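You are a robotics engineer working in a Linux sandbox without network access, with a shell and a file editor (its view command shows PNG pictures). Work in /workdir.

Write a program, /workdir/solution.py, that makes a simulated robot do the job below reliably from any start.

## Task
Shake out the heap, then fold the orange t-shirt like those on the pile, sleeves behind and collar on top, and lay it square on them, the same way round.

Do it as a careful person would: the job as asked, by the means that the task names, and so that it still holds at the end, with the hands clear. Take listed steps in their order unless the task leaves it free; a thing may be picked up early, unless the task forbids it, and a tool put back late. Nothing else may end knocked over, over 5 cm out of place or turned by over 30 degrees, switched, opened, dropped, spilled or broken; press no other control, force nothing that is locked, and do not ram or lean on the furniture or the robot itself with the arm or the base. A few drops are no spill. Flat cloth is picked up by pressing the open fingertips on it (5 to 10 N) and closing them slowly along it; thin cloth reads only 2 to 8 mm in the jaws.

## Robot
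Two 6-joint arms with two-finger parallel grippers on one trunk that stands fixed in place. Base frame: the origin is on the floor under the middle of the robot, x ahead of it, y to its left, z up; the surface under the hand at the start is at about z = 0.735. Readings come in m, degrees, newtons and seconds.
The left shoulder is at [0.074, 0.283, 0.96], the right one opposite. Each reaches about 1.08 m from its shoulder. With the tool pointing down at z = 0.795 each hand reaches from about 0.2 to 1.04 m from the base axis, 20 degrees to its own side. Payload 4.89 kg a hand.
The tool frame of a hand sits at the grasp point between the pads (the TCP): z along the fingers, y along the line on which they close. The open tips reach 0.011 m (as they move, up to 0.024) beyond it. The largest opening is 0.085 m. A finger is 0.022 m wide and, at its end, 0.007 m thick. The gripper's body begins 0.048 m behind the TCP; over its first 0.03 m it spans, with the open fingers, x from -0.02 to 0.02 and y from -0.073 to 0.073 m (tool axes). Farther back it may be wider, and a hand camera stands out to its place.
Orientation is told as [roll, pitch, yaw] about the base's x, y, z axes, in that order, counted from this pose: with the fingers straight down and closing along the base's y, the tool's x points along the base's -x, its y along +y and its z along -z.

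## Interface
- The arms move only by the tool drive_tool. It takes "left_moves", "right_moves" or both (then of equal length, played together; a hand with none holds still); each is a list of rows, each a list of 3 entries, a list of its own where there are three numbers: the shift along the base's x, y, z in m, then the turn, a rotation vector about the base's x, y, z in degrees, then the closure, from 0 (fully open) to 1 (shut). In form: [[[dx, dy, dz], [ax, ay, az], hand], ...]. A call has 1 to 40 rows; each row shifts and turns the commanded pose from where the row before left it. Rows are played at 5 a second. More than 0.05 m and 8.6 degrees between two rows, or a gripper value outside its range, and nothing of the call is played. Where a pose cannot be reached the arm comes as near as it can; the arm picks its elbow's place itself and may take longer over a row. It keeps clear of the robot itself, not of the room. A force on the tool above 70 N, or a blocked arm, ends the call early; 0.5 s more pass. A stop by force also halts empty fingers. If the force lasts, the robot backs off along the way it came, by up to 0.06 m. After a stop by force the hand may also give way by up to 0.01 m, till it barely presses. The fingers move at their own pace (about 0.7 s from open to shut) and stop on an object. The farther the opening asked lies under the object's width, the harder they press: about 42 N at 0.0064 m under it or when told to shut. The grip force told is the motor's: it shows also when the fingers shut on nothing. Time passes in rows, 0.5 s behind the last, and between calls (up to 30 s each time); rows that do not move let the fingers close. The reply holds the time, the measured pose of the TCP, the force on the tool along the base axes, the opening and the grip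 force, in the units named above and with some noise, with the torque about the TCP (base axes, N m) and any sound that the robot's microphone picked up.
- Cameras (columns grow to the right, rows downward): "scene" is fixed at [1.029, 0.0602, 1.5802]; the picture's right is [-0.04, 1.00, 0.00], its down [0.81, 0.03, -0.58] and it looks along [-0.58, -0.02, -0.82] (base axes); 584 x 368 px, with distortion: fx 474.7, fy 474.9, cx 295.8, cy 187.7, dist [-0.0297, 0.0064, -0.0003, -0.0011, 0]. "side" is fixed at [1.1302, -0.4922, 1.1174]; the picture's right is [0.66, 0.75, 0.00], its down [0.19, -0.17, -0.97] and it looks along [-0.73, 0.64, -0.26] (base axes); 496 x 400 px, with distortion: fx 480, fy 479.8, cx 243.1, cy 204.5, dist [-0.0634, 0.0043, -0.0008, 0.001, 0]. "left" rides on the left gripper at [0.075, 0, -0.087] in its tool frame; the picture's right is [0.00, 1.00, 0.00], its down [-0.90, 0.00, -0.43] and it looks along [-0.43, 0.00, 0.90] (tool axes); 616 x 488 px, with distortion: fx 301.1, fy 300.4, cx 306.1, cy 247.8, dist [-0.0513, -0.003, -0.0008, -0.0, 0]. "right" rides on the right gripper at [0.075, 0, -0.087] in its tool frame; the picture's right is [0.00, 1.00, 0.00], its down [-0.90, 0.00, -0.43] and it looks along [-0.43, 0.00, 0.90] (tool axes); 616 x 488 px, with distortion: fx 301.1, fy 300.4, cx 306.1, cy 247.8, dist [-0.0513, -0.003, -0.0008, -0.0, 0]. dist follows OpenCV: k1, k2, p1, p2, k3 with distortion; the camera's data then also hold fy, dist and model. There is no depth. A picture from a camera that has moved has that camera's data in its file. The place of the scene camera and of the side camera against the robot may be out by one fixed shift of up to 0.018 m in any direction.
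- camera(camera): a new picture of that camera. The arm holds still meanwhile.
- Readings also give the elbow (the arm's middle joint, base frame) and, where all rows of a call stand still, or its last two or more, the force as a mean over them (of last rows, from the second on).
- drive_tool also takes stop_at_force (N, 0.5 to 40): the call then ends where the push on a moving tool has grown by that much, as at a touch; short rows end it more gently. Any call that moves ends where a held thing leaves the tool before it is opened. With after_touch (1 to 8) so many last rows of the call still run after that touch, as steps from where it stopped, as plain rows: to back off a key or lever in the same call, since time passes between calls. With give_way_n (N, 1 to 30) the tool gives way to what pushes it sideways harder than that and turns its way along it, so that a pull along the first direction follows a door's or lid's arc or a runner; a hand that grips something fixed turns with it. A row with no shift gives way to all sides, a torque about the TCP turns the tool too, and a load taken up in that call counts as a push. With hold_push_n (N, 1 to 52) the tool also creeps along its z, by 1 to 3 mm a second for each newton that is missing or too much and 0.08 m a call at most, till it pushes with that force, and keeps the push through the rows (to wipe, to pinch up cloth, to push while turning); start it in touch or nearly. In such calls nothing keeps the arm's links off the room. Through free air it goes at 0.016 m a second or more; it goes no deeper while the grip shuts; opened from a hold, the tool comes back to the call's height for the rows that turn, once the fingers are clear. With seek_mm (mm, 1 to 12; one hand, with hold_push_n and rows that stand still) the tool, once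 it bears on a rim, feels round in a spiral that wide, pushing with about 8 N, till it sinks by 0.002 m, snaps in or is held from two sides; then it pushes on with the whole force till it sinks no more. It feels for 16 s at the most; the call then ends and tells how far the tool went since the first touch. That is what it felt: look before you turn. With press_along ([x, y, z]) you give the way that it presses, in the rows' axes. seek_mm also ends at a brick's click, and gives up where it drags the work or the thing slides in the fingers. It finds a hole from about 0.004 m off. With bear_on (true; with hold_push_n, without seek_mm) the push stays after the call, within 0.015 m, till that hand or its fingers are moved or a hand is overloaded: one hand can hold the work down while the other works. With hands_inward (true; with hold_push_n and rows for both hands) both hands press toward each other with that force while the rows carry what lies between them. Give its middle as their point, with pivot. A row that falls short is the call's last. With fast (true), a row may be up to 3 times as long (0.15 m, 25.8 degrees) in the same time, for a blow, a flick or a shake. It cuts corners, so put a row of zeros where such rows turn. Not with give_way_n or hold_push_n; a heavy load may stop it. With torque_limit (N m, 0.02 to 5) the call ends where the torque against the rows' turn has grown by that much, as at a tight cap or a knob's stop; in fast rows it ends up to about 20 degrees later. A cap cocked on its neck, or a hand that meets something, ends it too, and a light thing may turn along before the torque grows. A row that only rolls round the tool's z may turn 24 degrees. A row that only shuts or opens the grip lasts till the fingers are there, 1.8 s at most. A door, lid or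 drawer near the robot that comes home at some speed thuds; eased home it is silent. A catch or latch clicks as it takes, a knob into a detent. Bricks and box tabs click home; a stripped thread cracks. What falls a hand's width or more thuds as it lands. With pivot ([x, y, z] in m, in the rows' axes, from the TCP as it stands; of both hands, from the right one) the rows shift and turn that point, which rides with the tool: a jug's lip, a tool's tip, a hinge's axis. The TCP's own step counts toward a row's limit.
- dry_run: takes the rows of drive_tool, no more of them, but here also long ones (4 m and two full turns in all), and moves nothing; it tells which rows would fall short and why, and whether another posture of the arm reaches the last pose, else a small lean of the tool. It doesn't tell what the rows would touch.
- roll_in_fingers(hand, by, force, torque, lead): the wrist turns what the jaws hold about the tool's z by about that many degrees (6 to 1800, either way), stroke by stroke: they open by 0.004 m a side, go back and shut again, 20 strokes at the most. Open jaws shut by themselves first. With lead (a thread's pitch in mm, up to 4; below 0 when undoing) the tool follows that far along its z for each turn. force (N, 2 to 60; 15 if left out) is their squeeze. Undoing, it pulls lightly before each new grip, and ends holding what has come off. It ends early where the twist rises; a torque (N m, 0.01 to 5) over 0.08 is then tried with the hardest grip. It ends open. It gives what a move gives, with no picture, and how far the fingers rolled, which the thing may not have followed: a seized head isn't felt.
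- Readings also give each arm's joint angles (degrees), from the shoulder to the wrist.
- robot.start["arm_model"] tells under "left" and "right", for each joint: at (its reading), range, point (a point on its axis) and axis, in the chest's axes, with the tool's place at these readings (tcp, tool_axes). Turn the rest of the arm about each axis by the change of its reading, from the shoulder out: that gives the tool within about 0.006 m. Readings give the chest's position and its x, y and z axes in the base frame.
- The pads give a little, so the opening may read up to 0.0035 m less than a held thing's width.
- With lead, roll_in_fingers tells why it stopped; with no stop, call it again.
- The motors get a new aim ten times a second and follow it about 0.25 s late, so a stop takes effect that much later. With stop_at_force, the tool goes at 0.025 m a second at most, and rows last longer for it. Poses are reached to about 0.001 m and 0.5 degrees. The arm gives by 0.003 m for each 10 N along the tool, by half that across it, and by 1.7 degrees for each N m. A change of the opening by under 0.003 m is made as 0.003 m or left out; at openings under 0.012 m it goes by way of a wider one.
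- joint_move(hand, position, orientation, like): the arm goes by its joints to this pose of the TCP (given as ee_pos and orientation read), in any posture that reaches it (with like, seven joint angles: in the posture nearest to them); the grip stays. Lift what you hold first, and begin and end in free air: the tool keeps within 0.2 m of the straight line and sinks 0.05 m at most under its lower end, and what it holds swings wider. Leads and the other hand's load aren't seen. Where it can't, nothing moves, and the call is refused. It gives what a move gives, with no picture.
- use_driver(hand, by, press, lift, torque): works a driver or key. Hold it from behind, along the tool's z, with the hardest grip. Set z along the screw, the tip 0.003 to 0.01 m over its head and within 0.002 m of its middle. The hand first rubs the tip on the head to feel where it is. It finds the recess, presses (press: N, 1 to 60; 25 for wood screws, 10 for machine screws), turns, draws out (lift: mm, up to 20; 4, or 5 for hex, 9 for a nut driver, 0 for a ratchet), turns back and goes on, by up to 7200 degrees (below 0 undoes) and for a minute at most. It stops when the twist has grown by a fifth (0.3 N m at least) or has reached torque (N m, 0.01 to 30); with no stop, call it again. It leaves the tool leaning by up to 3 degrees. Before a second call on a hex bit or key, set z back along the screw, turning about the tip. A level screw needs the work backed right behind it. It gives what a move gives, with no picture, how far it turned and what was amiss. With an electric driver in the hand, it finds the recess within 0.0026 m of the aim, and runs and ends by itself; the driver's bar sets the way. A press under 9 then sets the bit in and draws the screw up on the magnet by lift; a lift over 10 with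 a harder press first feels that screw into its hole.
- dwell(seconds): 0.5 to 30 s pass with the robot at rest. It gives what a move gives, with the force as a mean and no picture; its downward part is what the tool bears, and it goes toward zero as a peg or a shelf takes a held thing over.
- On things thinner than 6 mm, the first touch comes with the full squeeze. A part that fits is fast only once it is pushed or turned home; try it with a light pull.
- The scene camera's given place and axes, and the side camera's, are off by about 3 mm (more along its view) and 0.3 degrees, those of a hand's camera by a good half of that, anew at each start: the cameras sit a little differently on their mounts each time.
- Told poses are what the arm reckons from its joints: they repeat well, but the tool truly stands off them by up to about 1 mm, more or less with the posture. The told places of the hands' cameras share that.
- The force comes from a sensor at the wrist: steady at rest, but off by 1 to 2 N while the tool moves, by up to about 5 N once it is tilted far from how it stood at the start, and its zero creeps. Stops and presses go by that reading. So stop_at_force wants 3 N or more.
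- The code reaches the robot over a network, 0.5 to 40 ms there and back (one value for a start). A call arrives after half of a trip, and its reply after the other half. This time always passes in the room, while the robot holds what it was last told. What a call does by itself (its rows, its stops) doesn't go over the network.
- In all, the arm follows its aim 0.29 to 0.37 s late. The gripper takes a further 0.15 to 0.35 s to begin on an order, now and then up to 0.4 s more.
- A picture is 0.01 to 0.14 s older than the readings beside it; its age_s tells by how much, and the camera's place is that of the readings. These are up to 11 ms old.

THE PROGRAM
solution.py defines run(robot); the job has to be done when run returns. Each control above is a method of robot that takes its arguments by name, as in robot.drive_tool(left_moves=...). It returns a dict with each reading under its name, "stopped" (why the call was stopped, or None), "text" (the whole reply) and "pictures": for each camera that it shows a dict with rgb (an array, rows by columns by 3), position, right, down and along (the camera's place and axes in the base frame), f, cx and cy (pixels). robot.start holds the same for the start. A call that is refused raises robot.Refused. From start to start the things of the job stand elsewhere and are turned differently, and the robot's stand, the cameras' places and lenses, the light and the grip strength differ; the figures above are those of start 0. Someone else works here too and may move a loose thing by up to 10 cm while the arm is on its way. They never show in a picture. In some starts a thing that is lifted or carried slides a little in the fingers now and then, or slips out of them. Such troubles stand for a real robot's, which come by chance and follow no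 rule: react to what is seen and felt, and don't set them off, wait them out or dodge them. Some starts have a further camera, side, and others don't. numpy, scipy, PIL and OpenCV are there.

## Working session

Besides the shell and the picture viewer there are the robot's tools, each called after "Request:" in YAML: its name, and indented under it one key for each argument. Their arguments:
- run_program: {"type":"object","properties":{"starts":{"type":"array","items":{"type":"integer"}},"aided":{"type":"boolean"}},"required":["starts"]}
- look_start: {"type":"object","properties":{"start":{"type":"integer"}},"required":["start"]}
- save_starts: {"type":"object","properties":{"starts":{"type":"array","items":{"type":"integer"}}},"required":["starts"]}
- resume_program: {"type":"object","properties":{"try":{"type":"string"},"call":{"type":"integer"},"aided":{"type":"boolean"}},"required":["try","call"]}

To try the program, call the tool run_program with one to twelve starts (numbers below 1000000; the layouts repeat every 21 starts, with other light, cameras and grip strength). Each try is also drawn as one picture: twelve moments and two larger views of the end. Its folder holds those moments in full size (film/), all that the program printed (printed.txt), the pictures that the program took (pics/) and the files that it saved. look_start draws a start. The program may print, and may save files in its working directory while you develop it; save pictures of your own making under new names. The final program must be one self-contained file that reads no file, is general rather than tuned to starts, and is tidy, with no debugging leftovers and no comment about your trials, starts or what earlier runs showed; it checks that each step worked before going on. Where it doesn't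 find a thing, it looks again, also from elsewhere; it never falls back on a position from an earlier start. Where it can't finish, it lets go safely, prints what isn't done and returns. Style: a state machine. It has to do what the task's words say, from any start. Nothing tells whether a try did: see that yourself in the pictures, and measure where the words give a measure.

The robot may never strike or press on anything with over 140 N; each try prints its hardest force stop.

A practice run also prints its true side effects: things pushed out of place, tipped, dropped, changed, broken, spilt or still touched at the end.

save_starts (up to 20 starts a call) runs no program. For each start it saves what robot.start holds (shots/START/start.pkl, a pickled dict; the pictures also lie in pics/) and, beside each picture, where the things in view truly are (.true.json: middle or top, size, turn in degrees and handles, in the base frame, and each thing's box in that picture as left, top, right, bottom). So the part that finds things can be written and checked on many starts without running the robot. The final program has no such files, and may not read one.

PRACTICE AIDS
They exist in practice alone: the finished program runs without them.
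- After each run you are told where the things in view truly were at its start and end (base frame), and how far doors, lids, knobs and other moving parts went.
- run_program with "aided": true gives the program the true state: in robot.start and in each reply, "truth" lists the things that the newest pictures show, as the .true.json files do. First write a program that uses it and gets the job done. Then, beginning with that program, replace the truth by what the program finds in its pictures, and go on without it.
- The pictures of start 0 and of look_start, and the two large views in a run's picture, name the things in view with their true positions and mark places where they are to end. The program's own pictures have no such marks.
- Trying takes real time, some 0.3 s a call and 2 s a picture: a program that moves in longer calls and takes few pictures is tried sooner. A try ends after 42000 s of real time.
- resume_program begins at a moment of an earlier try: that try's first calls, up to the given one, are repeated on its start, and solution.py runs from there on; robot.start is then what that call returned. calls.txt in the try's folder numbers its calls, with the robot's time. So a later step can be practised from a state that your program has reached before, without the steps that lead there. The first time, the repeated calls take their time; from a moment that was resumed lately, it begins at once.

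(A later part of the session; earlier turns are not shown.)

```bash
cd /workdir && cat dev/final.sh && dev/final.sh; wc solution.py; cat solution.py | sed -n 1,420p
```

```text
#!/bin/bash
cd /workdir; cat src/a_head.py src/b_see.py src/c_move.py src/d_job.py > solution.py; python3 -m py_compile solution.py; date
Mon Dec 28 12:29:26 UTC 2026
 1175  6878 57648 solution.py
"""Shake out the orange t-shirt, fold it like those on the pile and lay it on them.

A state machine. After each step a hand camera looks at the shirt, and its outline tells what it needs next:
shaking out, spreading, folding either side behind, or doubling onto the pile. The folded shirt is measured
against the pile, and is taken back and folded again if it is not neat.
"""
from collections import Counter
from contextlib import suppress
from dataclasses import dataclass, field, replace
from enum import Enum, auto
from itertools import combinations, product

import cv2
import numpy as np
from scipy import ndimage
from scipy.interpolate import CubicHermiteSpline
from scipy.optimize import minimize
from scipy.spatial import cKDTree
from scipy.spatial.transform import Rotation

HANDS = ("left", "right")
OPEN = 0.0852
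TABLE_Z = 0.735
PILE_HEIGHT = 0.042
PILE_RIM_Z = TABLE_Z + PILE_HEIGHT - 0.007    # where the top shirt's rounded outline lies
PACKET_RIM_Z = TABLE_Z + PILE_HEIGHT + 0.018  # likewise for the orange shirt, once it lies folded on the pile
SHIRT_RIM_Z = TABLE_Z + 0.004                 # and while it lies on the table
SHIRT_LENGTH, SHIRT_WIDTH = 0.435, 0.322
PRINT_PLACE = -0.168                          # the middle of the print on the chest, from the neck points
FOLDED_SIZE = np.array([0.229, 0.189])
STRIP_WIDTH = 0.164                           # less than the pile's, as the side folds spread when it is doubled
X, Y = np.eye(2)


def unit(vector):
    return np.asarray(vector, float) / np.linalg.norm(vector)


def distance(a, b):
    return np.linalg.norm(np.subtract(a, b), axis=-1)


def left_of(u):
    return np.array([-u[1], u[0]])


def heading(u):
    return np.degrees(np.arctan2(u[1], u[0]))


def direction(degrees):
    return np.array([np.cos(np.radians(degrees)), np.sin(np.radians(degrees))])


def wrapped(degrees, period=360):
    return (degrees + period / 2) % period - period / 2


class Frame:
    """A place on the table with a heading u, toward the collar, and v to its left."""

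    def __init__(self, origin, u):
        self.origin, self.u = np.array(origin, float), unit(u)

    @property
    def v(self):
        return left_of(self.u)

    @property
    def axes(self):
        return np.vstack([self.u, self.v])

    def at(self, along, across):
        return self.origin + along * self.u + across * self.v

    def local(self, points):
        return (points - self.origin) @ self.axes.T

# ---------------------------------------------------------------- seeing

CELL = 0.002
ORIGIN = np.array([0.1, -1.1])
GRID = np.stack(np.mgrid[0:550, 0:950], axis=-1) * CELL + ORIGIN


def cells(points):
    """Row and column indices of table points in a plan view."""
    index = np.round((np.asarray(points) - ORIGIN) / CELL).astype(int)
    return (np.clip(index[..., 0], 0, GRID.shape[0] - 1),
            np.clip(index[..., 1], 0, GRID.shape[1] - 1))


def area_of(mask):
    return np.count_nonzero(mask) * CELL ** 2


def morph(mask, operation, radius):
    size = 2 * int(round(radius / CELL)) + 1
    disc = cv2.getStructuringElement(cv2.MORPH_ELLIPSE, (size, size))
    return cv2.morphologyEx(mask.astype(np.uint8), operation, disc) > 0


def largest(mask):
    """The largest patch of a mask, without holes."""
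    labels, count = ndimage.label(mask)
    if not count:
        return mask
    return ndimage.binary_fill_holes(labels == 1 + np.argmax(np.bincount(labels.ravel())[1:]))


def hull_of(mask):
    corners = cv2.convexHull(cv2.findNonZero(mask.astype(np.uint8)))
    return cv2.fillConvexPoly(np.zeros(mask.shape, np.uint8), corners, 1) > 0


def normals_of(line, span=1):
    """Unit normals along a line of points, to the right of its course."""
    course = np.roll(line, -span, axis=0) - np.roll(line, span, axis=0)
    return course[:, ::-1] * [1, -1] / (np.linalg.norm(course, axis=1, keepdims=True) + 1e-9)


class Plan:
    """A hand camera's picture, redrawn as seen from straight above for things at height z."""

    def __init__(self, picture, z, opening=OPEN):
        ray = np.dstack([GRID, np.full(GRID.shape[:2], z)]) - picture["position"]
        depth = np.maximum(ray @ picture["along"], 1e-3)
        x = np.clip(ray @ picture["right"] / depth, -1.5, 1.5)
        y = np.clip(ray @ picture["down"] / depth, -1.5, 1.5)
        k1, k2, p1, p2, k3 = picture.get("dist", np.zeros(5))
        r2 = x * x + y * y
        radial = 1 + r2 * (k1 + r2 * (k2 + r2 * k3))
        column = x * radial + 2 * p1 * x * y + p2 * (r2 + 2 * x * x)
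        row = y * radial + p1 * (r2 + 2 * y * y) + 2 * p2 * x * y
        column = (column * picture["f"] + picture["cx"]).astype(np.float32)
        row = (row * picture.get("fy", picture["f"]) + picture["cy"]).astype(np.float32)
        rgb = cv2.GaussianBlur(np.asarray(picture["rgb"], np.float32), (0, 0), 0.8)
        self.rgb = cv2.remap(rgb, column, row, cv2.INTER_LINEAR, borderMode=cv2.BORDER_REPLICATE)
        finger_row = 0.11 if opening > 0.08 else 0.05
        behind_fingers = (y > 0.6) | ((y > finger_row) & (np.abs(x) > 8 * opening / 2 - 0.07))
        self.seen = ((column > 1) & (column < rgb.shape[1] - 2) & (row > 1) & (row < rgb.shape[0] - 2)
                     & (r2 < 2.2) & ~behind_fingers)
        log = np.log(self.rgb + 4)
        self.warmth = log[..., 0] - log[..., 2]
        self.orange = self.warmth + 0.4 * log[..., 0]
        self.warm = self.seen & (self.warmth > 0.15) & (log[..., 1] - log[..., 2] > 0.06)

    def table_edge(self, axis, band, span, covered):
        """Where the wood ends along an axis, going from span[0] to span[1] at the farthest."""
        along = np.arange(span[0], span[1], CELL * np.sign(span[1] - span[0]))
        points = np.stack(np.meshgrid(along, np.arange(*band, CELL), indexing="ij"), axis=-1)
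        index = cells(points[..., ::-1] if axis else points)
        ignored = ~self.seen[index] | covered[index] | (self.warmth[index] < -0.2)
        profile = np.ma.median(np.ma.masked_where(ignored, self.warmth[index]), axis=1)
        drop = np.ma.filled(profile[:-8] - profile[8:], 0)
        steep = np.flatnonzero(drop > max(0.12, 0.6 * drop.max()))
        return along[steep[0] + 6] if len(steep) else span[1]

    def shirt(self):
        """The patch that is clearly more orange than the wood around it, or None."""
        if self.warm.sum() < 5000:
            return None
        smooth = np.where(self.warm, cv2.GaussianBlur(self.orange, (0, 0), 3), 0)
        mask = largest(smooth > np.sort(smooth[self.warm])[-1500] - 0.12)
        for _ in range(4):
            wood = (self.warm & ~morph(mask, cv2.MORPH_DILATE, 0.012)).astype(np.float32)
            if not wood.any() or not 0.002 < area_of(mask) < 0.2:
                return None
            share = cv2.blur(wood, (101, 101))
            ground = np.where(share > 0.02, cv2.blur(self.orange * wood, (101, 101)) / (share + 1e-6),
                              np.median(self.orange[wood > 0]))
            printed = hull_of(mask) & (self.rgb[..., 1] > 1.45 * np.median(self.rgb[..., 1][mask]))
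            cloth = self.seen & (printed | (self.orange > (ground + np.median(self.orange[mask])) / 2))
            labels = ndimage.label(morph(morph(cloth, cv2.MORPH_OPEN, CELL), cv2.MORPH_CLOSE, 0.006))[0]
            mask = largest(np.isin(labels, labels[mask]) & (labels > 0))
        if not 0.01 < area_of(mask) < 0.2:
            return None
        contrast = np.median(self.orange[mask]) - np.percentile(self.orange[wood > 0], 80)
        return Patch(mask, self) if contrast > 0.2 else None

    def blue(self):
        """The largest patch that is as blue as the pile's top shirt; it may be empty."""
        blue = self.seen & (self.warmth < -0.25)
        if area_of(blue) > 0.008:
            blue = self.seen & (self.warmth < 0.45 * np.median(self.warmth[blue]))
        return largest(morph(blue, cv2.MORPH_OPEN, CELL))

    def pile(self):
        """The blue top of the pile, or None."""
        top = self.blue()
        return Patch(top, self) if area_of(top) > 0.008 else None

    def confirms(self, patch, spot):
        """Whether the shirt's outline around a spot is still about where an earlier view had it."""
        inside, outside = (cells(patch.outline + offset * patch.normals) for offset in (-0.012, 0.02))
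        usable = ((distance(patch.outline, spot) < 0.12) & self.seen[inside] & self.seen[outside]
                  & patch.mask[inside] & ~patch.mask[outside])
        step = (self.orange[inside] - self.orange[outside])[usable]
        return len(step) < 10 or np.mean(step > 0.15) > 0.55


class Patch:
    """A thing's area in a plan view."""

    def __init__(self, mask, plan):
        self.mask, self.plan = mask, plan
        self.points = GRID[mask]
        self.centre = self.points.mean(axis=0)
        self.area = area_of(mask)
        contours = cv2.findContours(mask.astype(np.uint8), cv2.RETR_EXTERNAL, cv2.CHAIN_APPROX_NONE)[0]
        line = max(contours, key=len)[:, 0, ::-1] * CELL + ORIGIN
        normals = normals_of(line, 3)
        normals *= np.sign(np.sum(normals * (line - self.centre)))
        true_edge = morph(plan.seen, cv2.MORPH_ERODE, 0.004)[cells(line)]
        self.whole = true_edge.mean() > 0.995
        self.outline, self.normals = (line + normals * CELL / 2)[true_edge], normals[true_edge]

    def inward(self, point, radius=0.025):
        """The direction from a point of the outline into the cloth."""
        near = self.points[distance(self.points, point) < radius]
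        return unit(near.mean(axis=0) - point)

    def rim(self, start, way):
        """Where the patch ends, going from a point within it."""
        offset = self.points - start
        ahead = np.sort(offset[np.abs(offset @ left_of(way)) < 0.008] @ way)
        return start + way * (ahead[-4] + CELL / 2 if len(ahead) > 4 else 0)

    def shape(self, frame):
        """The outline's points and normals in a frame."""
        return np.hstack([frame.local(self.outline), self.normals @ frame.axes.T])

    def corners(self):
        hull = cv2.convexHull(self.outline.astype(np.float32))
        return cv2.approxPolyDP(hull, 0.006, True)[:, 0].astype(float)

    def print_spot(self):
        """The middle of the pale print on the shirt's front, or None if it does not show."""
        plan, inner = self.plan, morph(self.mask, cv2.MORPH_ERODE, 0.008)
        pale = inner & (plan.warmth < 0.5 * np.median(plan.warmth[inner])) & (
            plan.rgb[..., 1] > 1.2 * np.median(plan.rgb[..., 1][inner]))
        return GRID[largest(pale)].mean(axis=0) if area_of(pale) > 0.0015 else None


def outline(left, right=None):
    """Points and outward normals all round a shape, from the corners of its left and mirrored right half."""
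    corners = np.vstack([left, np.array(right or left)[-2::-1] * [1, -1]])
    run = np.r_[0, np.cumsum(np.linalg.norm(np.diff(corners, axis=0), axis=1))]
    steps = np.arange(0, run[-1], 0.004)
    line = np.column_stack([np.interp(steps, run, corners[:, k]) for k in (0, 1)])
    return np.hstack([line, normals_of(line)])


def without_sleeves(shape):
    return shape[(np.abs(shape[:, 1]) < 0.12) | (shape[:, 0] < -0.2)]


# Shapes as (toward the collar, to the left): the shirt from between its neck points, the pile from its middle.
COLLAR = [(-0.015, 0), (-0.011, 0.035), (0, 0.052)]
OPEN_SIDE = COLLAR + [(-0.045, 0.135), (-0.177, 0.16), (-SHIRT_LENGTH, SHIRT_WIDTH / 2), (-SHIRT_LENGTH, 0)]
FOLDED_SIDE = COLLAR + [(-0.017, STRIP_WIDTH / 2), (-SHIRT_LENGTH, STRIP_WIDTH / 2), (-SHIRT_LENGTH, 0)]
FLAT, HALF_FOLDED = without_sleeves(outline(OPEN_SIDE)), without_sleeves(outline(OPEN_SIDE, FOLDED_SIDE))
STRIP = outline(FOLDED_SIDE)
HEM = FLAT[FLAT[:, 0] < 0.13 - SHIRT_LENGTH]
PILE = outline([(0.096, 0), (0.099, 0.025), (0.107, 0.049), (0.095, 0.066), (0.086, 0.09), (0, 0.088),
                (-0.101, 0.082), (-0.107, 0.06), (-0.11, 0)])


class Fit(Frame):
    """A shape laid on a patch's outline; error is their mean distance, capped point by point."""

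    def __init__(self, patch, shape, origin, u, weight=1.0):
        super().__init__(origin, u)
        self.patch, self.shape = patch, shape
        tree = cKDTree(np.hstack([patch.outline, 0.01 * patch.normals]))
        for slack in np.geomspace(0.03, 0.004, 14):
            points, normals = self.origin + shape[:, :2] @ self.axes, shape[:, 2:] @ self.axes
            gap = patch.outline[tree.query(np.hstack([points, 0.01 * normals]))[1]] - points
            apart = np.linalg.norm(gap, axis=1)
            seen = patch.plan.seen[cells(points)]
            trust = weight * seen / (1 + (apart / slack) ** 2)
            pivot = np.average(points, axis=0, weights=trust + 1e-9)
            arm = points - pivot
            lever = np.column_stack([normals, arm[:, 0] * normals[:, 1] - arm[:, 1] * normals[:, 0]])
            step = np.linalg.solve((lever.T * trust) @ lever + np.diag([0.5, 0.5, 0.01]),
                                   (lever.T * trust) @ np.sum(gap * normals, axis=1))
            turn = Rotation.from_rotvec([0, 0, step[2]]).as_matrix()[:2, :2]
            self.origin, self.u = pivot + step[:2] + turn @ (self.origin - pivot), turn @ self.u
        self.error = np.where(seen, np.minimum(apart, 0.03), 0.005).mean()

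    def near(self, along, across):
        """A point of the shape, placed by the stretch of outline around it."""
        weight = np.exp(-np.sum((self.shape[:, :2] - [along, across]) ** 2, axis=1) / (2 * 0.07 ** 2))
        return Fit(self.patch, self.shape, self.origin, self.u, weight).at(along, across)


def best(fits):
    return min(fits, key=lambda fit: fit.error, default=None)


def fit_whole(patch, shape, print_spot=None):
    """A shape laid on a patch, whichever way that is turned; a shirt's print has to lie on its chest."""
    middle = shape[:, :2].mean(axis=0)
    ways = (direction(angle) for angle in range(0, 360, 30))
    fits = [Fit(patch, shape, patch.centre - middle[0] * u - middle[1] * left_of(u), u) for u in ways]
    if print_spot is not None:
        for fit in fits:
            fit.error += max(np.linalg.norm(fit.at(PRINT_PLACE, 0) - print_spot) - 0.015, 0)
    return best(fits)


def fit_hidden_pile(plans, thought):
    """The pile's frame, from views in which cloth may hide its collar end.

    It lies no farther from where it was thought to be than the blue and the bare table in the views demand.
    """
    masks = [plan.blue() for plan in plans]
    clear = (thought.local(GRID)[..., 0] < 0.02) & (distance(GRID, thought.origin) < 0.25)
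    blue = np.vstack([GRID[mask] for mask in masks])
    bare = np.vstack([GRID[plan.seen & clear & ~mask] for plan, mask in zip(plans, masks)])

    def changed(change):
        return Frame(thought.origin + change[:2], direction(heading(thought.u) + 500 * change[2]))

    def mismatch(change):
        blue_out, bare_out = (np.max(np.abs(changed(change).local(points)) - PILE[:, :2].max(axis=0), axis=1)
                              for points in (blue, bare))
        return (np.maximum(blue_out - 0.004, 0).sum() + np.maximum(-bare_out - 0.004, 0).sum()
                + 40 * np.linalg.norm(change))

    first_steps = {"initial_simplex": 0.02 * np.eye(4, 3, -1)}
    return changed(minimize(mismatch, np.zeros(3), method="Nelder-Mead", options=first_steps).x)


def fit_hem(patch):
    """The hem with the lower part of both side seams, or None."""
    fits = []
    for a, b in combinations(patch.corners(), 2):
        if abs(distance(a, b) - SHIRT_WIDTH) < 0.06:
            u = left_of(unit(a - b))
            u = u * np.sign(u @ (patch.centre - a) + 1e-9)
            fits.append(Fit(patch, HEM, (a + b) / 2 + SHIRT_LENGTH * u, u))
    fit = best(fits)
    return fit if fit and fit.error < 0.0055 and patch.area > 0.075 else None


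def faults(packet, pile):
    """How far the folded shirt is from lying neatly on the pile, each fault as a share of what is allowed."""
    shape, print_spot = packet.shape(pile), packet.print_spot()
    low, high = np.percentile(shape[:, :2], [0.5, 99.5], axis=0)
    misfit = [low + FOLDED_SIZE / 2, high - FOLDED_SIZE / 2, high - low - FOLDED_SIZE]
    sides = [(shape[:, :2] @ out)[shape[:, 2:] @ out > 0.7] for out in (-X, Y, -Y)]
    beside = ndimage.distance_transform_edt(~packet.mask) * CELL
    return {"its size and edges": np.abs(misfit).max() / 0.022,
            "the pile showing": beside[packet.plan.blue() & (beside < 0.05)].max(initial=0) / 0.02,
            "cloth sticking out": max(np.percentile(side, 98) - np.median(side) for side in sides) / 0.015,
            "its squareness": (1 - packet.area / np.prod(high - low)) / 0.195,
            "its front being off the middle":
                np.inf if print_spot is None else abs((print_spot - packet.centre) @ pile.v) / 0.018}


# ---------------------------------------------------------------- moving

SHOULDER = {"left": np.array([0.06, 0.42, 0.96]), "right": np.array([0.06, -0.42, 0.96])}
SIDE = {"left": 1, "right": -1}
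TIP = 0.024                                  # how far the shut fingertips reach beyond the TCP
CAMERA = np.array([-0.075, 0, 0.087 + TIP])  # from the fingertips, with the fingers pointing down
LEANS = np.stack(np.mgrid[-60:61:2, -60:61:2], axis=-1).reshape(-1, 2).astype(float)


class Trouble(Exception):
    """A step did not go as planned."""


class OutOfReach(Trouble):
    """A move was not begun, as the arms cannot make it."""


def other(hand):
    return HANDS[1 - HANDS.index(hand)]


def leaning(lean):
    """The turn that points the fingers from straight down toward `lean`, by its length in degrees."""
    lean = np.asarray(lean, float)
    return Rotation.from_rotvec(np.stack([lean[..., 1], -lean[..., 0], 0 * lean[..., 0]], -1), degrees=True)


def turned(yaw, lean=(0, 0)):
    return leaning(lean) * Rotation.from_euler("z", yaw, degrees=True)


def leans(easy=(0, 0), barred=(0, 0)):
    """Extra leans, the least first: toward `easy` they count little, and none goes toward `barred`."""
    allowed = LEANS[LEANS @ np.asarray(barred) < 1]
    cost = np.sum(allowed ** 2, axis=1) - 0.85 * np.maximum(allowed @ np.asarray(easy), 0) ** 2
    return allowed[np.argsort(cost, kind="stable")]


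def leans_along(way, most):
    """Extra leans, the least first, all along one line."""
    return np.outer(sorted(range(-most, most + 1, 2), key=abs), way)


def closing_yaw(way, near):
    """The yaw, within a quarter turn of `near`, at which the fingers close along `way`."""
    return near + wrapped(heading(way) - 90 - near, 180)


def finger_reach(opening):
    """How far the fingertips reach beyond the TCP at an opening."""
    return np.sqrt(0.0571 ** 2 - (opening / 2 - 0.0052) ** 2) - 0.0322


@dataclass
class Leg:
    """A straight piece of a path: the hands' goals, their opening, the longest row and the fewest rows."""
    poses: dict = field(default_factory=dict)
    opening: float = None
    step: float = 0.048
```

```bash
cd /workdir && sed -n 420,800p solution.py
```

```text
    step: float = 0.048
    rows: int = 1


@dataclass
class Pinch:
    """Where and how one hand takes up flat cloth; `place` is the TCP's with the open tips on it."""
    hand: str
    spot: np.ndarray
    yaw: float
    opening: float
    place: np.ndarray
    turn: Rotation


def over(pinches, height):
    poses = {p.hand: (p.place + p.turn.apply([0, 0, height]), p.turn) for p in pinches}
    return Leg(poses, opening=pinches[0].opening)


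def approach(pinches):
    return [over(pinches, 0.16), over(pinches, 0.07)]


class Arms:
    """Both arms, driven along legs."""

    def __init__(self, robot):
        self.robot, self.reading = robot, robot.start
        self.aim = {hand: self.measured(hand) for hand in HANDS}
        self.opening = {hand: self.reading[hand + "_opening"] for hand in HANDS}
        self.holding = []       # the pinches by which cloth is held
        self.wall_y = -np.inf   # the arms stay to the left of this

    def measured(self, hand):
        turn = Rotation.from_euler("xyz", self.reading[hand + "_orientation"], degrees=True)
        return np.array(self.reading[hand + "_ee_pos"], float), turn

    def tip(self, hand):
        place, turn = self.aim[hand]
        return place - turn.apply([0, 0, TIP])

    def has_cloth(self, hand):
        return self.reading[hand + "_opening"] > 0.0008

    def in_reach(self, hand, tip, turn):
        """Whether the arm is neither stretched out, nor folded onto its own base, nor at the wall."""
        fingers = turn.apply([0, 0, -1])
        wrist = tip - (TIP + 0.242) * fingers - SHOULDER[hand]
        radius = np.linalg.norm(wrist[..., :2], axis=-1)
        angle = np.arctan2(wrist[..., 1], wrist[..., 0]) + SIDE[hand] * np.arcsin(0.133 / np.maximum(radius, 0.14))
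        out = np.stack([np.cos(angle), np.sin(angle), 0 * angle], axis=-1)
        link = np.cross(np.cross([0, 0, 1], out), fingers)
        forearm_end = wrist + 0.1 * link / np.linalg.norm(link, axis=-1, keepdims=True)
        forearm_out = np.sum(forearm_end * out, axis=-1)
        rightmost = np.minimum(SHOULDER[hand][1] + np.minimum(forearm_out * out[..., 1], wrist[..., 1]) - 0.085,
                               (tip + turn.apply(CAMERA))[..., 1] - 0.04)
        return ((np.hypot(forearm_out, forearm_end[..., 2]) < 0.803) & (radius > 0.275)
                & (fingers[..., 2] < -0.45) & (rightmost > self.wall_y))

    def pose(self, hand, spot, height, turn, extra=leans()):
        """The TCP's place and turn with the shut fingertips over a spot, leaning more only where reach demands."""
        tip = np.array([*spot, TABLE_Z + height])
        if not self.in_reach(hand, tip, turn):
            turns = leaning(extra) * turn
            good = np.flatnonzero(self.in_reach(hand, tip, turns))
            if not len(good):
                raise OutOfReach(f"the {hand} hand cannot reach {np.round(tip, 2)}")
            turn = turns[int(good[0])]
        return tip + turn.apply([0, 0, TIP]), turn

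    def pinch(self, hand, spot, yaw, opening, floor=0.0, tilt=(0, 0)):
        """A pinch on cloth that lies `floor` above the table; the hand leans only so that both tips touch."""
        turn = self.pose(hand, spot, floor + 0.03, turned(yaw, tilt), leans_along(direction(yaw), 30))[1]
        up = turn.apply([0, 0, 1])
        clearance = finger_reach(opening) * up[2] + 0.011 * np.linalg.norm(up[:2]) - 0.001
        place = np.array([*(spot + 0.012 * up[:2]), TABLE_Z + floor + clearance])
        return Pinch(hand, np.array(spot), yaw, opening, place, turn)

    def shifted(self, hands, shift):
        return {hand: (self.aim[hand][0] + shift, self.aim[hand][1]) for hand in hands}

    def rows(self, legs, whole=False):
        """The rows for each hand that the legs move, and the aims and openings after them."""
        hands = [hand for hand in HANDS if any(hand in leg.poses for leg in legs)]
        aim, opening, rows = dict(self.aim), dict(self.opening), {hand: [] for hand in hands}
        for leg in legs:
            goal = {**aim, **leg.poses}
            shifts = {hand: goal[hand][0] - aim[hand][0] for hand in hands}
            turns = {hand: (goal[hand][1] * aim[hand][1].inv()).as_rotvec(degrees=True) for hand in hands}
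            count = 1 if whole else int(np.ceil(max(
                leg.rows, *(np.linalg.norm(shift) / leg.step for shift in shifts.values()),
                *(np.linalg.norm(turn) / 8.4 for turn in turns.values()))))
            for hand in hands:
                if leg.opening is not None and hand in leg.poses:
                    opening[hand] = leg.opening
                closure = float(np.clip(1 - opening[hand] / OPEN, 0, 1))
                rows[hand] += [[(shifts[hand] / count).tolist(), (turns[hand] / count).tolist(), closure]] * count
            aim = goal
        return rows, aim, opening

    def can(self, legs):
        """Whether the arms can follow the legs without meeting the robot or their limits."""
        rows = self.rows(legs, whole=True)[0]
        return "fall short" not in self.robot.dry_run(**{hand + "_moves": rows[hand] for hand in rows})["text"]

    def choose(self, plan, options):
        """The first option whose legs, given by `plan`, the arms can follow."""
        for option in options:
            with suppress(Trouble):
                if self.can(plan(option)):
                    return option
        raise OutOfReach("the arms cannot make the move")

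    def go(self, *legs, **options):
        """Follow the legs; lost cloth, or an early end other than an asked-for touch, is trouble."""
        rows, aim, opening = self.rows(legs)
        for first in range(0, len(next(iter(rows.values()))), 40):
            moves = {hand + "_moves": rows[hand][first:first + 40] for hand in rows}
            self.reading = self.robot.drive_tool(**moves, **options)
            stopped = self.reading["stopped"] or ("out of reach" in self.reading["text"] and "out of reach")
            if stopped:
                break
        measured = {hand: self.measured(hand) for hand in HANDS}
        leeway = 0.03 if "fast" in options else 0.012
        astray = any(distance(measured[hand][0], aim[hand][0]) > leeway for hand in HANDS)
        self.aim, self.opening = measured if stopped or astray else aim, opening
        self.check_hold()
        if (stopped or astray) and "stop_at_force" not in options:
            raise Trouble(f"a move fell short ({stopped or 'a hand is off its aim'})")

    def check_hold(self):
        for p in self.holding:
            if not self.has_cloth(p.hand):
                raise Trouble(f"the {p.hand} hand holds no cloth")

    def view(self, hand, z):
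        picture = self.robot.camera(camera=hand)["pictures"][hand]
        return Plan(picture, z, self.opening[hand])

    def take(self, pinches):
        """From just above the cloth: press the open fingertips on it and close them along it."""
        hands = [p.hand for p in pinches]
        rest = {hand: self.reading[hand + "_force"][2] for hand in hands}
        self.go(over(pinches, 0.012), replace(over(pinches, 0.0), rows=2))
        for _ in range(5):
            push = {hand: self.reading[hand + "_force"][2] - rest[hand] for hand in hands}
            if all(5 < force < 10.5 for force in push.values()):
                break
            self.go(Leg({hand: self.shifted([hand], [0, 0, (push[hand] - 8) / 3200])[hand] for hand in hands}))
        wide = pinches[0].opening
        self.holding = pinches
        self.go(*(Leg(self.shifted(hands, [0, 0, finger_reach(opening) - finger_reach(wide)]), opening)
                  for opening in (np.linspace(wide, 0, 4)[1:] if wide > 0.045 else [0.0])), Leg())

    def release(self, away=(0, 0), opening=0.024):
        """Open a little and rise off the cloth, drawing `away` from it."""
        hands, self.holding = [p.hand for p in self.holding], []
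        self.go(Leg(self.shifted(hands, 0), opening=opening, rows=2), Leg(self.shifted(hands, [*away, 0.05])))


# ---------------------------------------------------------------- the job

class State(Enum):
    SURVEY = auto()
    INSPECT = auto()
    SHAKE_OUT = auto()
    PULL_NEARER = auto()
    SPREAD = auto()
    FOLD_RIGHT = auto()
    FOLD_LEFT = auto()
    LOCATE_PILE = auto()
    FETCH_PILE = auto()
    STACK = auto()
    PAT = auto()
    RETURN_PILE = auto()
    CHECK = auto()
    TAKE_BACK = auto()
    RECOVER = auto()
    FINISH = auto()
    END = auto()


USUAL_TRIES = 12
TRIES = {State.INSPECT: 120, State.SHAKE_OUT: 28, State.SPREAD: 24, State.RECOVER: 20, State.TAKE_BACK: 3}

# The stages of folding: the shirt's outline, its least area, the largest error of the fit, and the step that follows.
STAGES = ((STRIP, 0.058, 0.0065, State.LOCATE_PILE),
          (HALF_FOLDED, 0.093, 0.0065, State.FOLD_LEFT),
          (FLAT, 0.12, 0.004, State.FOLD_RIGHT))

# What remains to be done when the shirt is seen to need a step.
REMAINING = {State.SHAKE_OUT: "shaking the shirt out, folding it and laying it on the pile",
             State.SPREAD: "spreading the shirt, folding it and laying it on the pile",
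             State.FOLD_RIGHT: "folding the shirt and laying it on the pile",
             State.FOLD_LEFT: "folding the shirt's left side behind, doubling it and laying it on the pile",
             State.LOCATE_PILE: "doubling the shirt and laying it on the pile",
             State.CHECK: "getting the shirt to lie neatly on the pile"}

SEARCH_SPOTS = np.array([(0.6, 0.15), (0.55, -0.35), (0.75, -0.1), (0.65, -0.6), (0.45, -0.05)])

FOLD_LINE = 0.222  # from the neck points to where the strip is doubled
GRIP_SPAN = 0.104  # between the pinches that double the strip: far enough in to hold the tucked sides too
GRIP_WIDTH = 0.06  # the cloth that each of these pinches gathers

# The lay on the pile: fingertips along it from its middle, above it, and the share of the hands' final lean.
LAY_PATH = ((0.11, 0.235, 0), (0.105, 0.195, 0), (0.032, 0.135, 0.4), (-0.04, 0.07, 0.85), (-0.078, 0.03, 1),
            (-0.078, 0.03, 1), (-0.083, 0.09, 1))
LEAN_SHIFT = 0.00025  # how far the shirt comes to lie toward that lean, for each degree of it

# The pats on the folded shirt: fingertips along the pile from its middle, above it, and apart.
PATS = ((-0.098, 0.011, OPEN), (-0.055, 0.014, OPEN), (-0.01, 0.014, OPEN), (0.035, 0.014, OPEN),
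        (0.02, 0.016, 0.03), (-0.02, 0.016, 0.03), (-0.06, 0.016, 0.03))


class Job:
    """The state machine: each state is the method of that name, and returns the next state."""

    def __init__(self, robot):
        self.robot, self.arms = robot, Arms(robot)
        self.visits = Counter()
        self.remaining = REMAINING[State.SHAKE_OUT]
        self.hem_x = self.lane_y = None     # where the open shirt is to lie
        self.where = SEARCH_SPOTS[0]        # where to look for the shirt first
        self.shirt = self.fit = None        # the shirt as last seen, and the shape laid on it
        self.pile = self.pile_home = None   # the pile as last seen, and as it stood if it has been fetched
        self.doubted = False                # whether the last pick was broken off for a second look
        self.hem_is_next = False            # whether the shirt has been made ready to be spread by its hem
        self.shakes = 0

    def run(self, state=State.SURVEY):
        while state is not State.END:
            self.visits[state] += 1
            if self.visits[state] > TRIES.get(state, USUAL_TRIES):
                print(f"{state.name} has been tried too often; giving up.")
                state = State.FINISH
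            try:
                state = getattr(self, state.name.lower())()
            except (Trouble, self.robot.Refused) as trouble:
                print(f"{state.name}: {trouble}.")
                state = State.END if state is State.FINISH else State.RECOVER
        print(f"Not done: {self.remaining}." if self.remaining else "The shirt lies folded on the pile.")
        if self.pile_home:
            print("Not done: sliding the pile back to where it stood.")

    # ---- looking

    def look_pose(self, hand, spot, height):
        """A pose that has a spot in the middle of the picture's free part, or as near to that as reach allows."""
        toward_middle = unit([0.6, -0.1 * SIDE[hand]] - spot)
        tilts = sorted(range(-39, 46, 3), key=lambda tilt: abs(tilt + 12))
        for shift, tilt in product(np.arange(0, 0.6, 0.04), tilts):
            ahead = height * np.mean(np.tan(np.radians([tilt - 14, tilt + 32])))
            camera = np.array([*(spot + shift * toward_middle - ahead * X), TABLE_Z + height])
            turn = leaning(tilt * X)
            tip = camera - turn.apply(CAMERA)
            if self.arms.in_reach(hand, tip, turn):
                return self.arms.pose(hand, tip[:2], tip[2] - TABLE_Z, turn)
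        raise OutOfReach(f"the {hand} camera cannot be brought over {np.round(spot, 2)}")

    def parked(self, *hands):
        return {hand: self.arms.pose(hand, [0.52, SIDE[hand] * 0.38], 0.32, turned(0)) for hand in hands}

    def travel(self, poses):
        """Open the hands and take them to poses, clear of the table and of each other; the rest is parked."""
        arms = self.arms

        def rise(hands, upright=False):
            turns = {hand: arms.aim[hand][1] for hand in hands if arms.tip(hand)[2] < TABLE_Z + 0.13}
            if upright:
                turns = {hand: turned(turn.as_euler("xyz", degrees=True)[2]) for hand, turn in turns.items()}
            return Leg({hand: arms.pose(hand, arms.tip(hand)[:2], 0.14, turn) for hand, turn in turns.items()})

        park = {hand: Leg(self.parked(hand), OPEN) for hand in HANDS}
        goal = Leg({**self.parked(*HANDS), **poses}, OPEN)
        ways = [[rise(HANDS)], [rise(HANDS, True)]]
        for first, upright in product(HANDS, (False, True)):
            second = other(first)
            ways += [[rise(HANDS, upright), park[first], park[second]],
                     [rise([first], upright), park[first], rise([second]), park[second]]]
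        arms.go(*arms.choose(lambda way: way + [goal], ways), goal)

    def look_at(self, spot, height, z):
        hand = "left" if spot[1] > -0.08 else "right"
        self.travel({hand: self.look_pose(hand, spot, height)})
        return self.arms.view(hand, z)

    def find(self, thing, spot, height, z):
        """The whole outline of a thing from above; where it is not at the spot, look from other places."""
        spots, found = [spot, *SEARCH_SPOTS], []
        while spots and len(found) < 3:
            patch = thing(self.look_at(spots.pop(0), height, z))
            if patch and patch.whole:
                return patch
            if patch:
                found.append(patch)
                spots.insert(0, patch.outline.min(axis=0) / 2 + patch.outline.max(axis=0) / 2 + 0.02 * X)
            height = 0.64
        if not found:
            raise Trouble(f"the {thing.__name__} is not to be seen")
        return max(found, key=lambda patch: patch.area)

    def find_pile(self, spot):
        fit = fit_whole(self.find(Plan.pile, spot, 0.42, PILE_RIM_Z), PILE)
        if fit.error > 0.005:
            raise Trouble("the pile's outline is not clear")
        self.pile = fit

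    def follow_pile(self):
        """With the doubled strip hanging before the pile: whether the pile is found elsewhere than thought."""
        plans = [self.arms.view(hand, PILE_RIM_Z) for hand in HANDS]
        if not any(plan.blue().any() for plan in plans):
            raise Trouble("the pile is no longer to be seen")
        pile = fit_hidden_pile(plans, self.pile)
        moved = distance(pile.origin, self.pile.origin) > 0.012 or abs(pile.u @ self.pile.v) > 0.1
        if moved:
            self.pile = pile
        return moved

    def on_pile(self, points, margin=0.0):
        return np.all(np.abs(self.pile.local(points)) < FOLDED_SIZE / 2 + margin, axis=-1)

    def shirt_on_pile(self):
        return area_of(self.on_pile(self.shirt.points, -0.02)) > 0.003

    def next_on_table(self):
        """The step that the shirt needs where it lies on the table."""
        shirt, print_spot = self.shirt, self.shirt.print_spot()
        for shape, least_area, most_error, state in STAGES:
            self.fit = fit = fit_whole(shirt, shape, print_spot)
            if (print_spot is not None and shirt.area > least_area and abs(heading(fit.u)) < 20
                    and fit.error < most_error * (1 + 0.03 * self.shakes)):
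                return state
        may_spread = self.hem_is_next or (self.shakes and print_spot is None)
        return State.SPREAD if may_spread and fit_hem(shirt) else State.SHAKE_OUT

    def corners_to_shake_by(self):
        """The sleeves of a fairly open shirt, else the two corners that lie farthest apart; the left hand's first.

        If the shirt already lies stretched between those, the corner that is farthest aside replaces one in turn.
        """
        def left_first(pair):
            return sorted(pair, key=lambda corner: -corner @ direction(60))

        corners = [corner for corner in self.shirt.corners() if not self.on_pile(corner, 0.045)]
        if len(corners) < 2:
            raise Trouble("the shirt has no free corners")
        if self.shirt.area > 0.11 and self.fit.error < 0.012 and self.shakes % 4:
            return left_first(min(corners, key=lambda corner: distance(corner, self.fit.at(-0.05, side * 0.24)))
                              for side in (1, -1))
        ends = left_first(max(combinations(corners, 2), key=lambda pair: distance(*pair)))
        aside = np.abs((corners - ends[0]) @ left_of(unit(ends[1] - ends[0])))
        if distance(*ends) < 0.42 or aside.max() < 0.1:
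            return ends
        free = corners[np.argmax(aside)]
        ends = [end for end in ends if distance(end, free) > 0.18]
        return left_first([ends[self.shakes % len(ends)], free])

    # ---- handling

    def pick(self, plan, options):
        """Take the shirt by the first option whose pinches and legs, given by `plan`, the arms can follow."""
        arms = self.arms

        def rehearsal(way):
            pinches, legs = plan(way[0])
            if any(self.on_pile(p.spot, 0.03) for p in pinches):
                raise OutOfReach("the pile is in the way")
            return way[1] + approach(pinches) + [over(pinches, 0.003)] + legs

        option, detour = arms.choose(rehearsal, product(options, ([], [Leg(self.parked(*HANDS))])))
        pinches = plan(option)[0]
        arms.go(*detour, *approach(pinches))
        self.doubted = not self.doubted and not all(
            arms.view(p.hand, SHIRT_RIM_Z).confirms(self.shirt, p.spot) for p in pinches)
        if self.doubted:
            raise Trouble("the shirt seems to have been moved")
        arms.take(pinches)
        return option

    def pick_and_move(self, plan, options):
```

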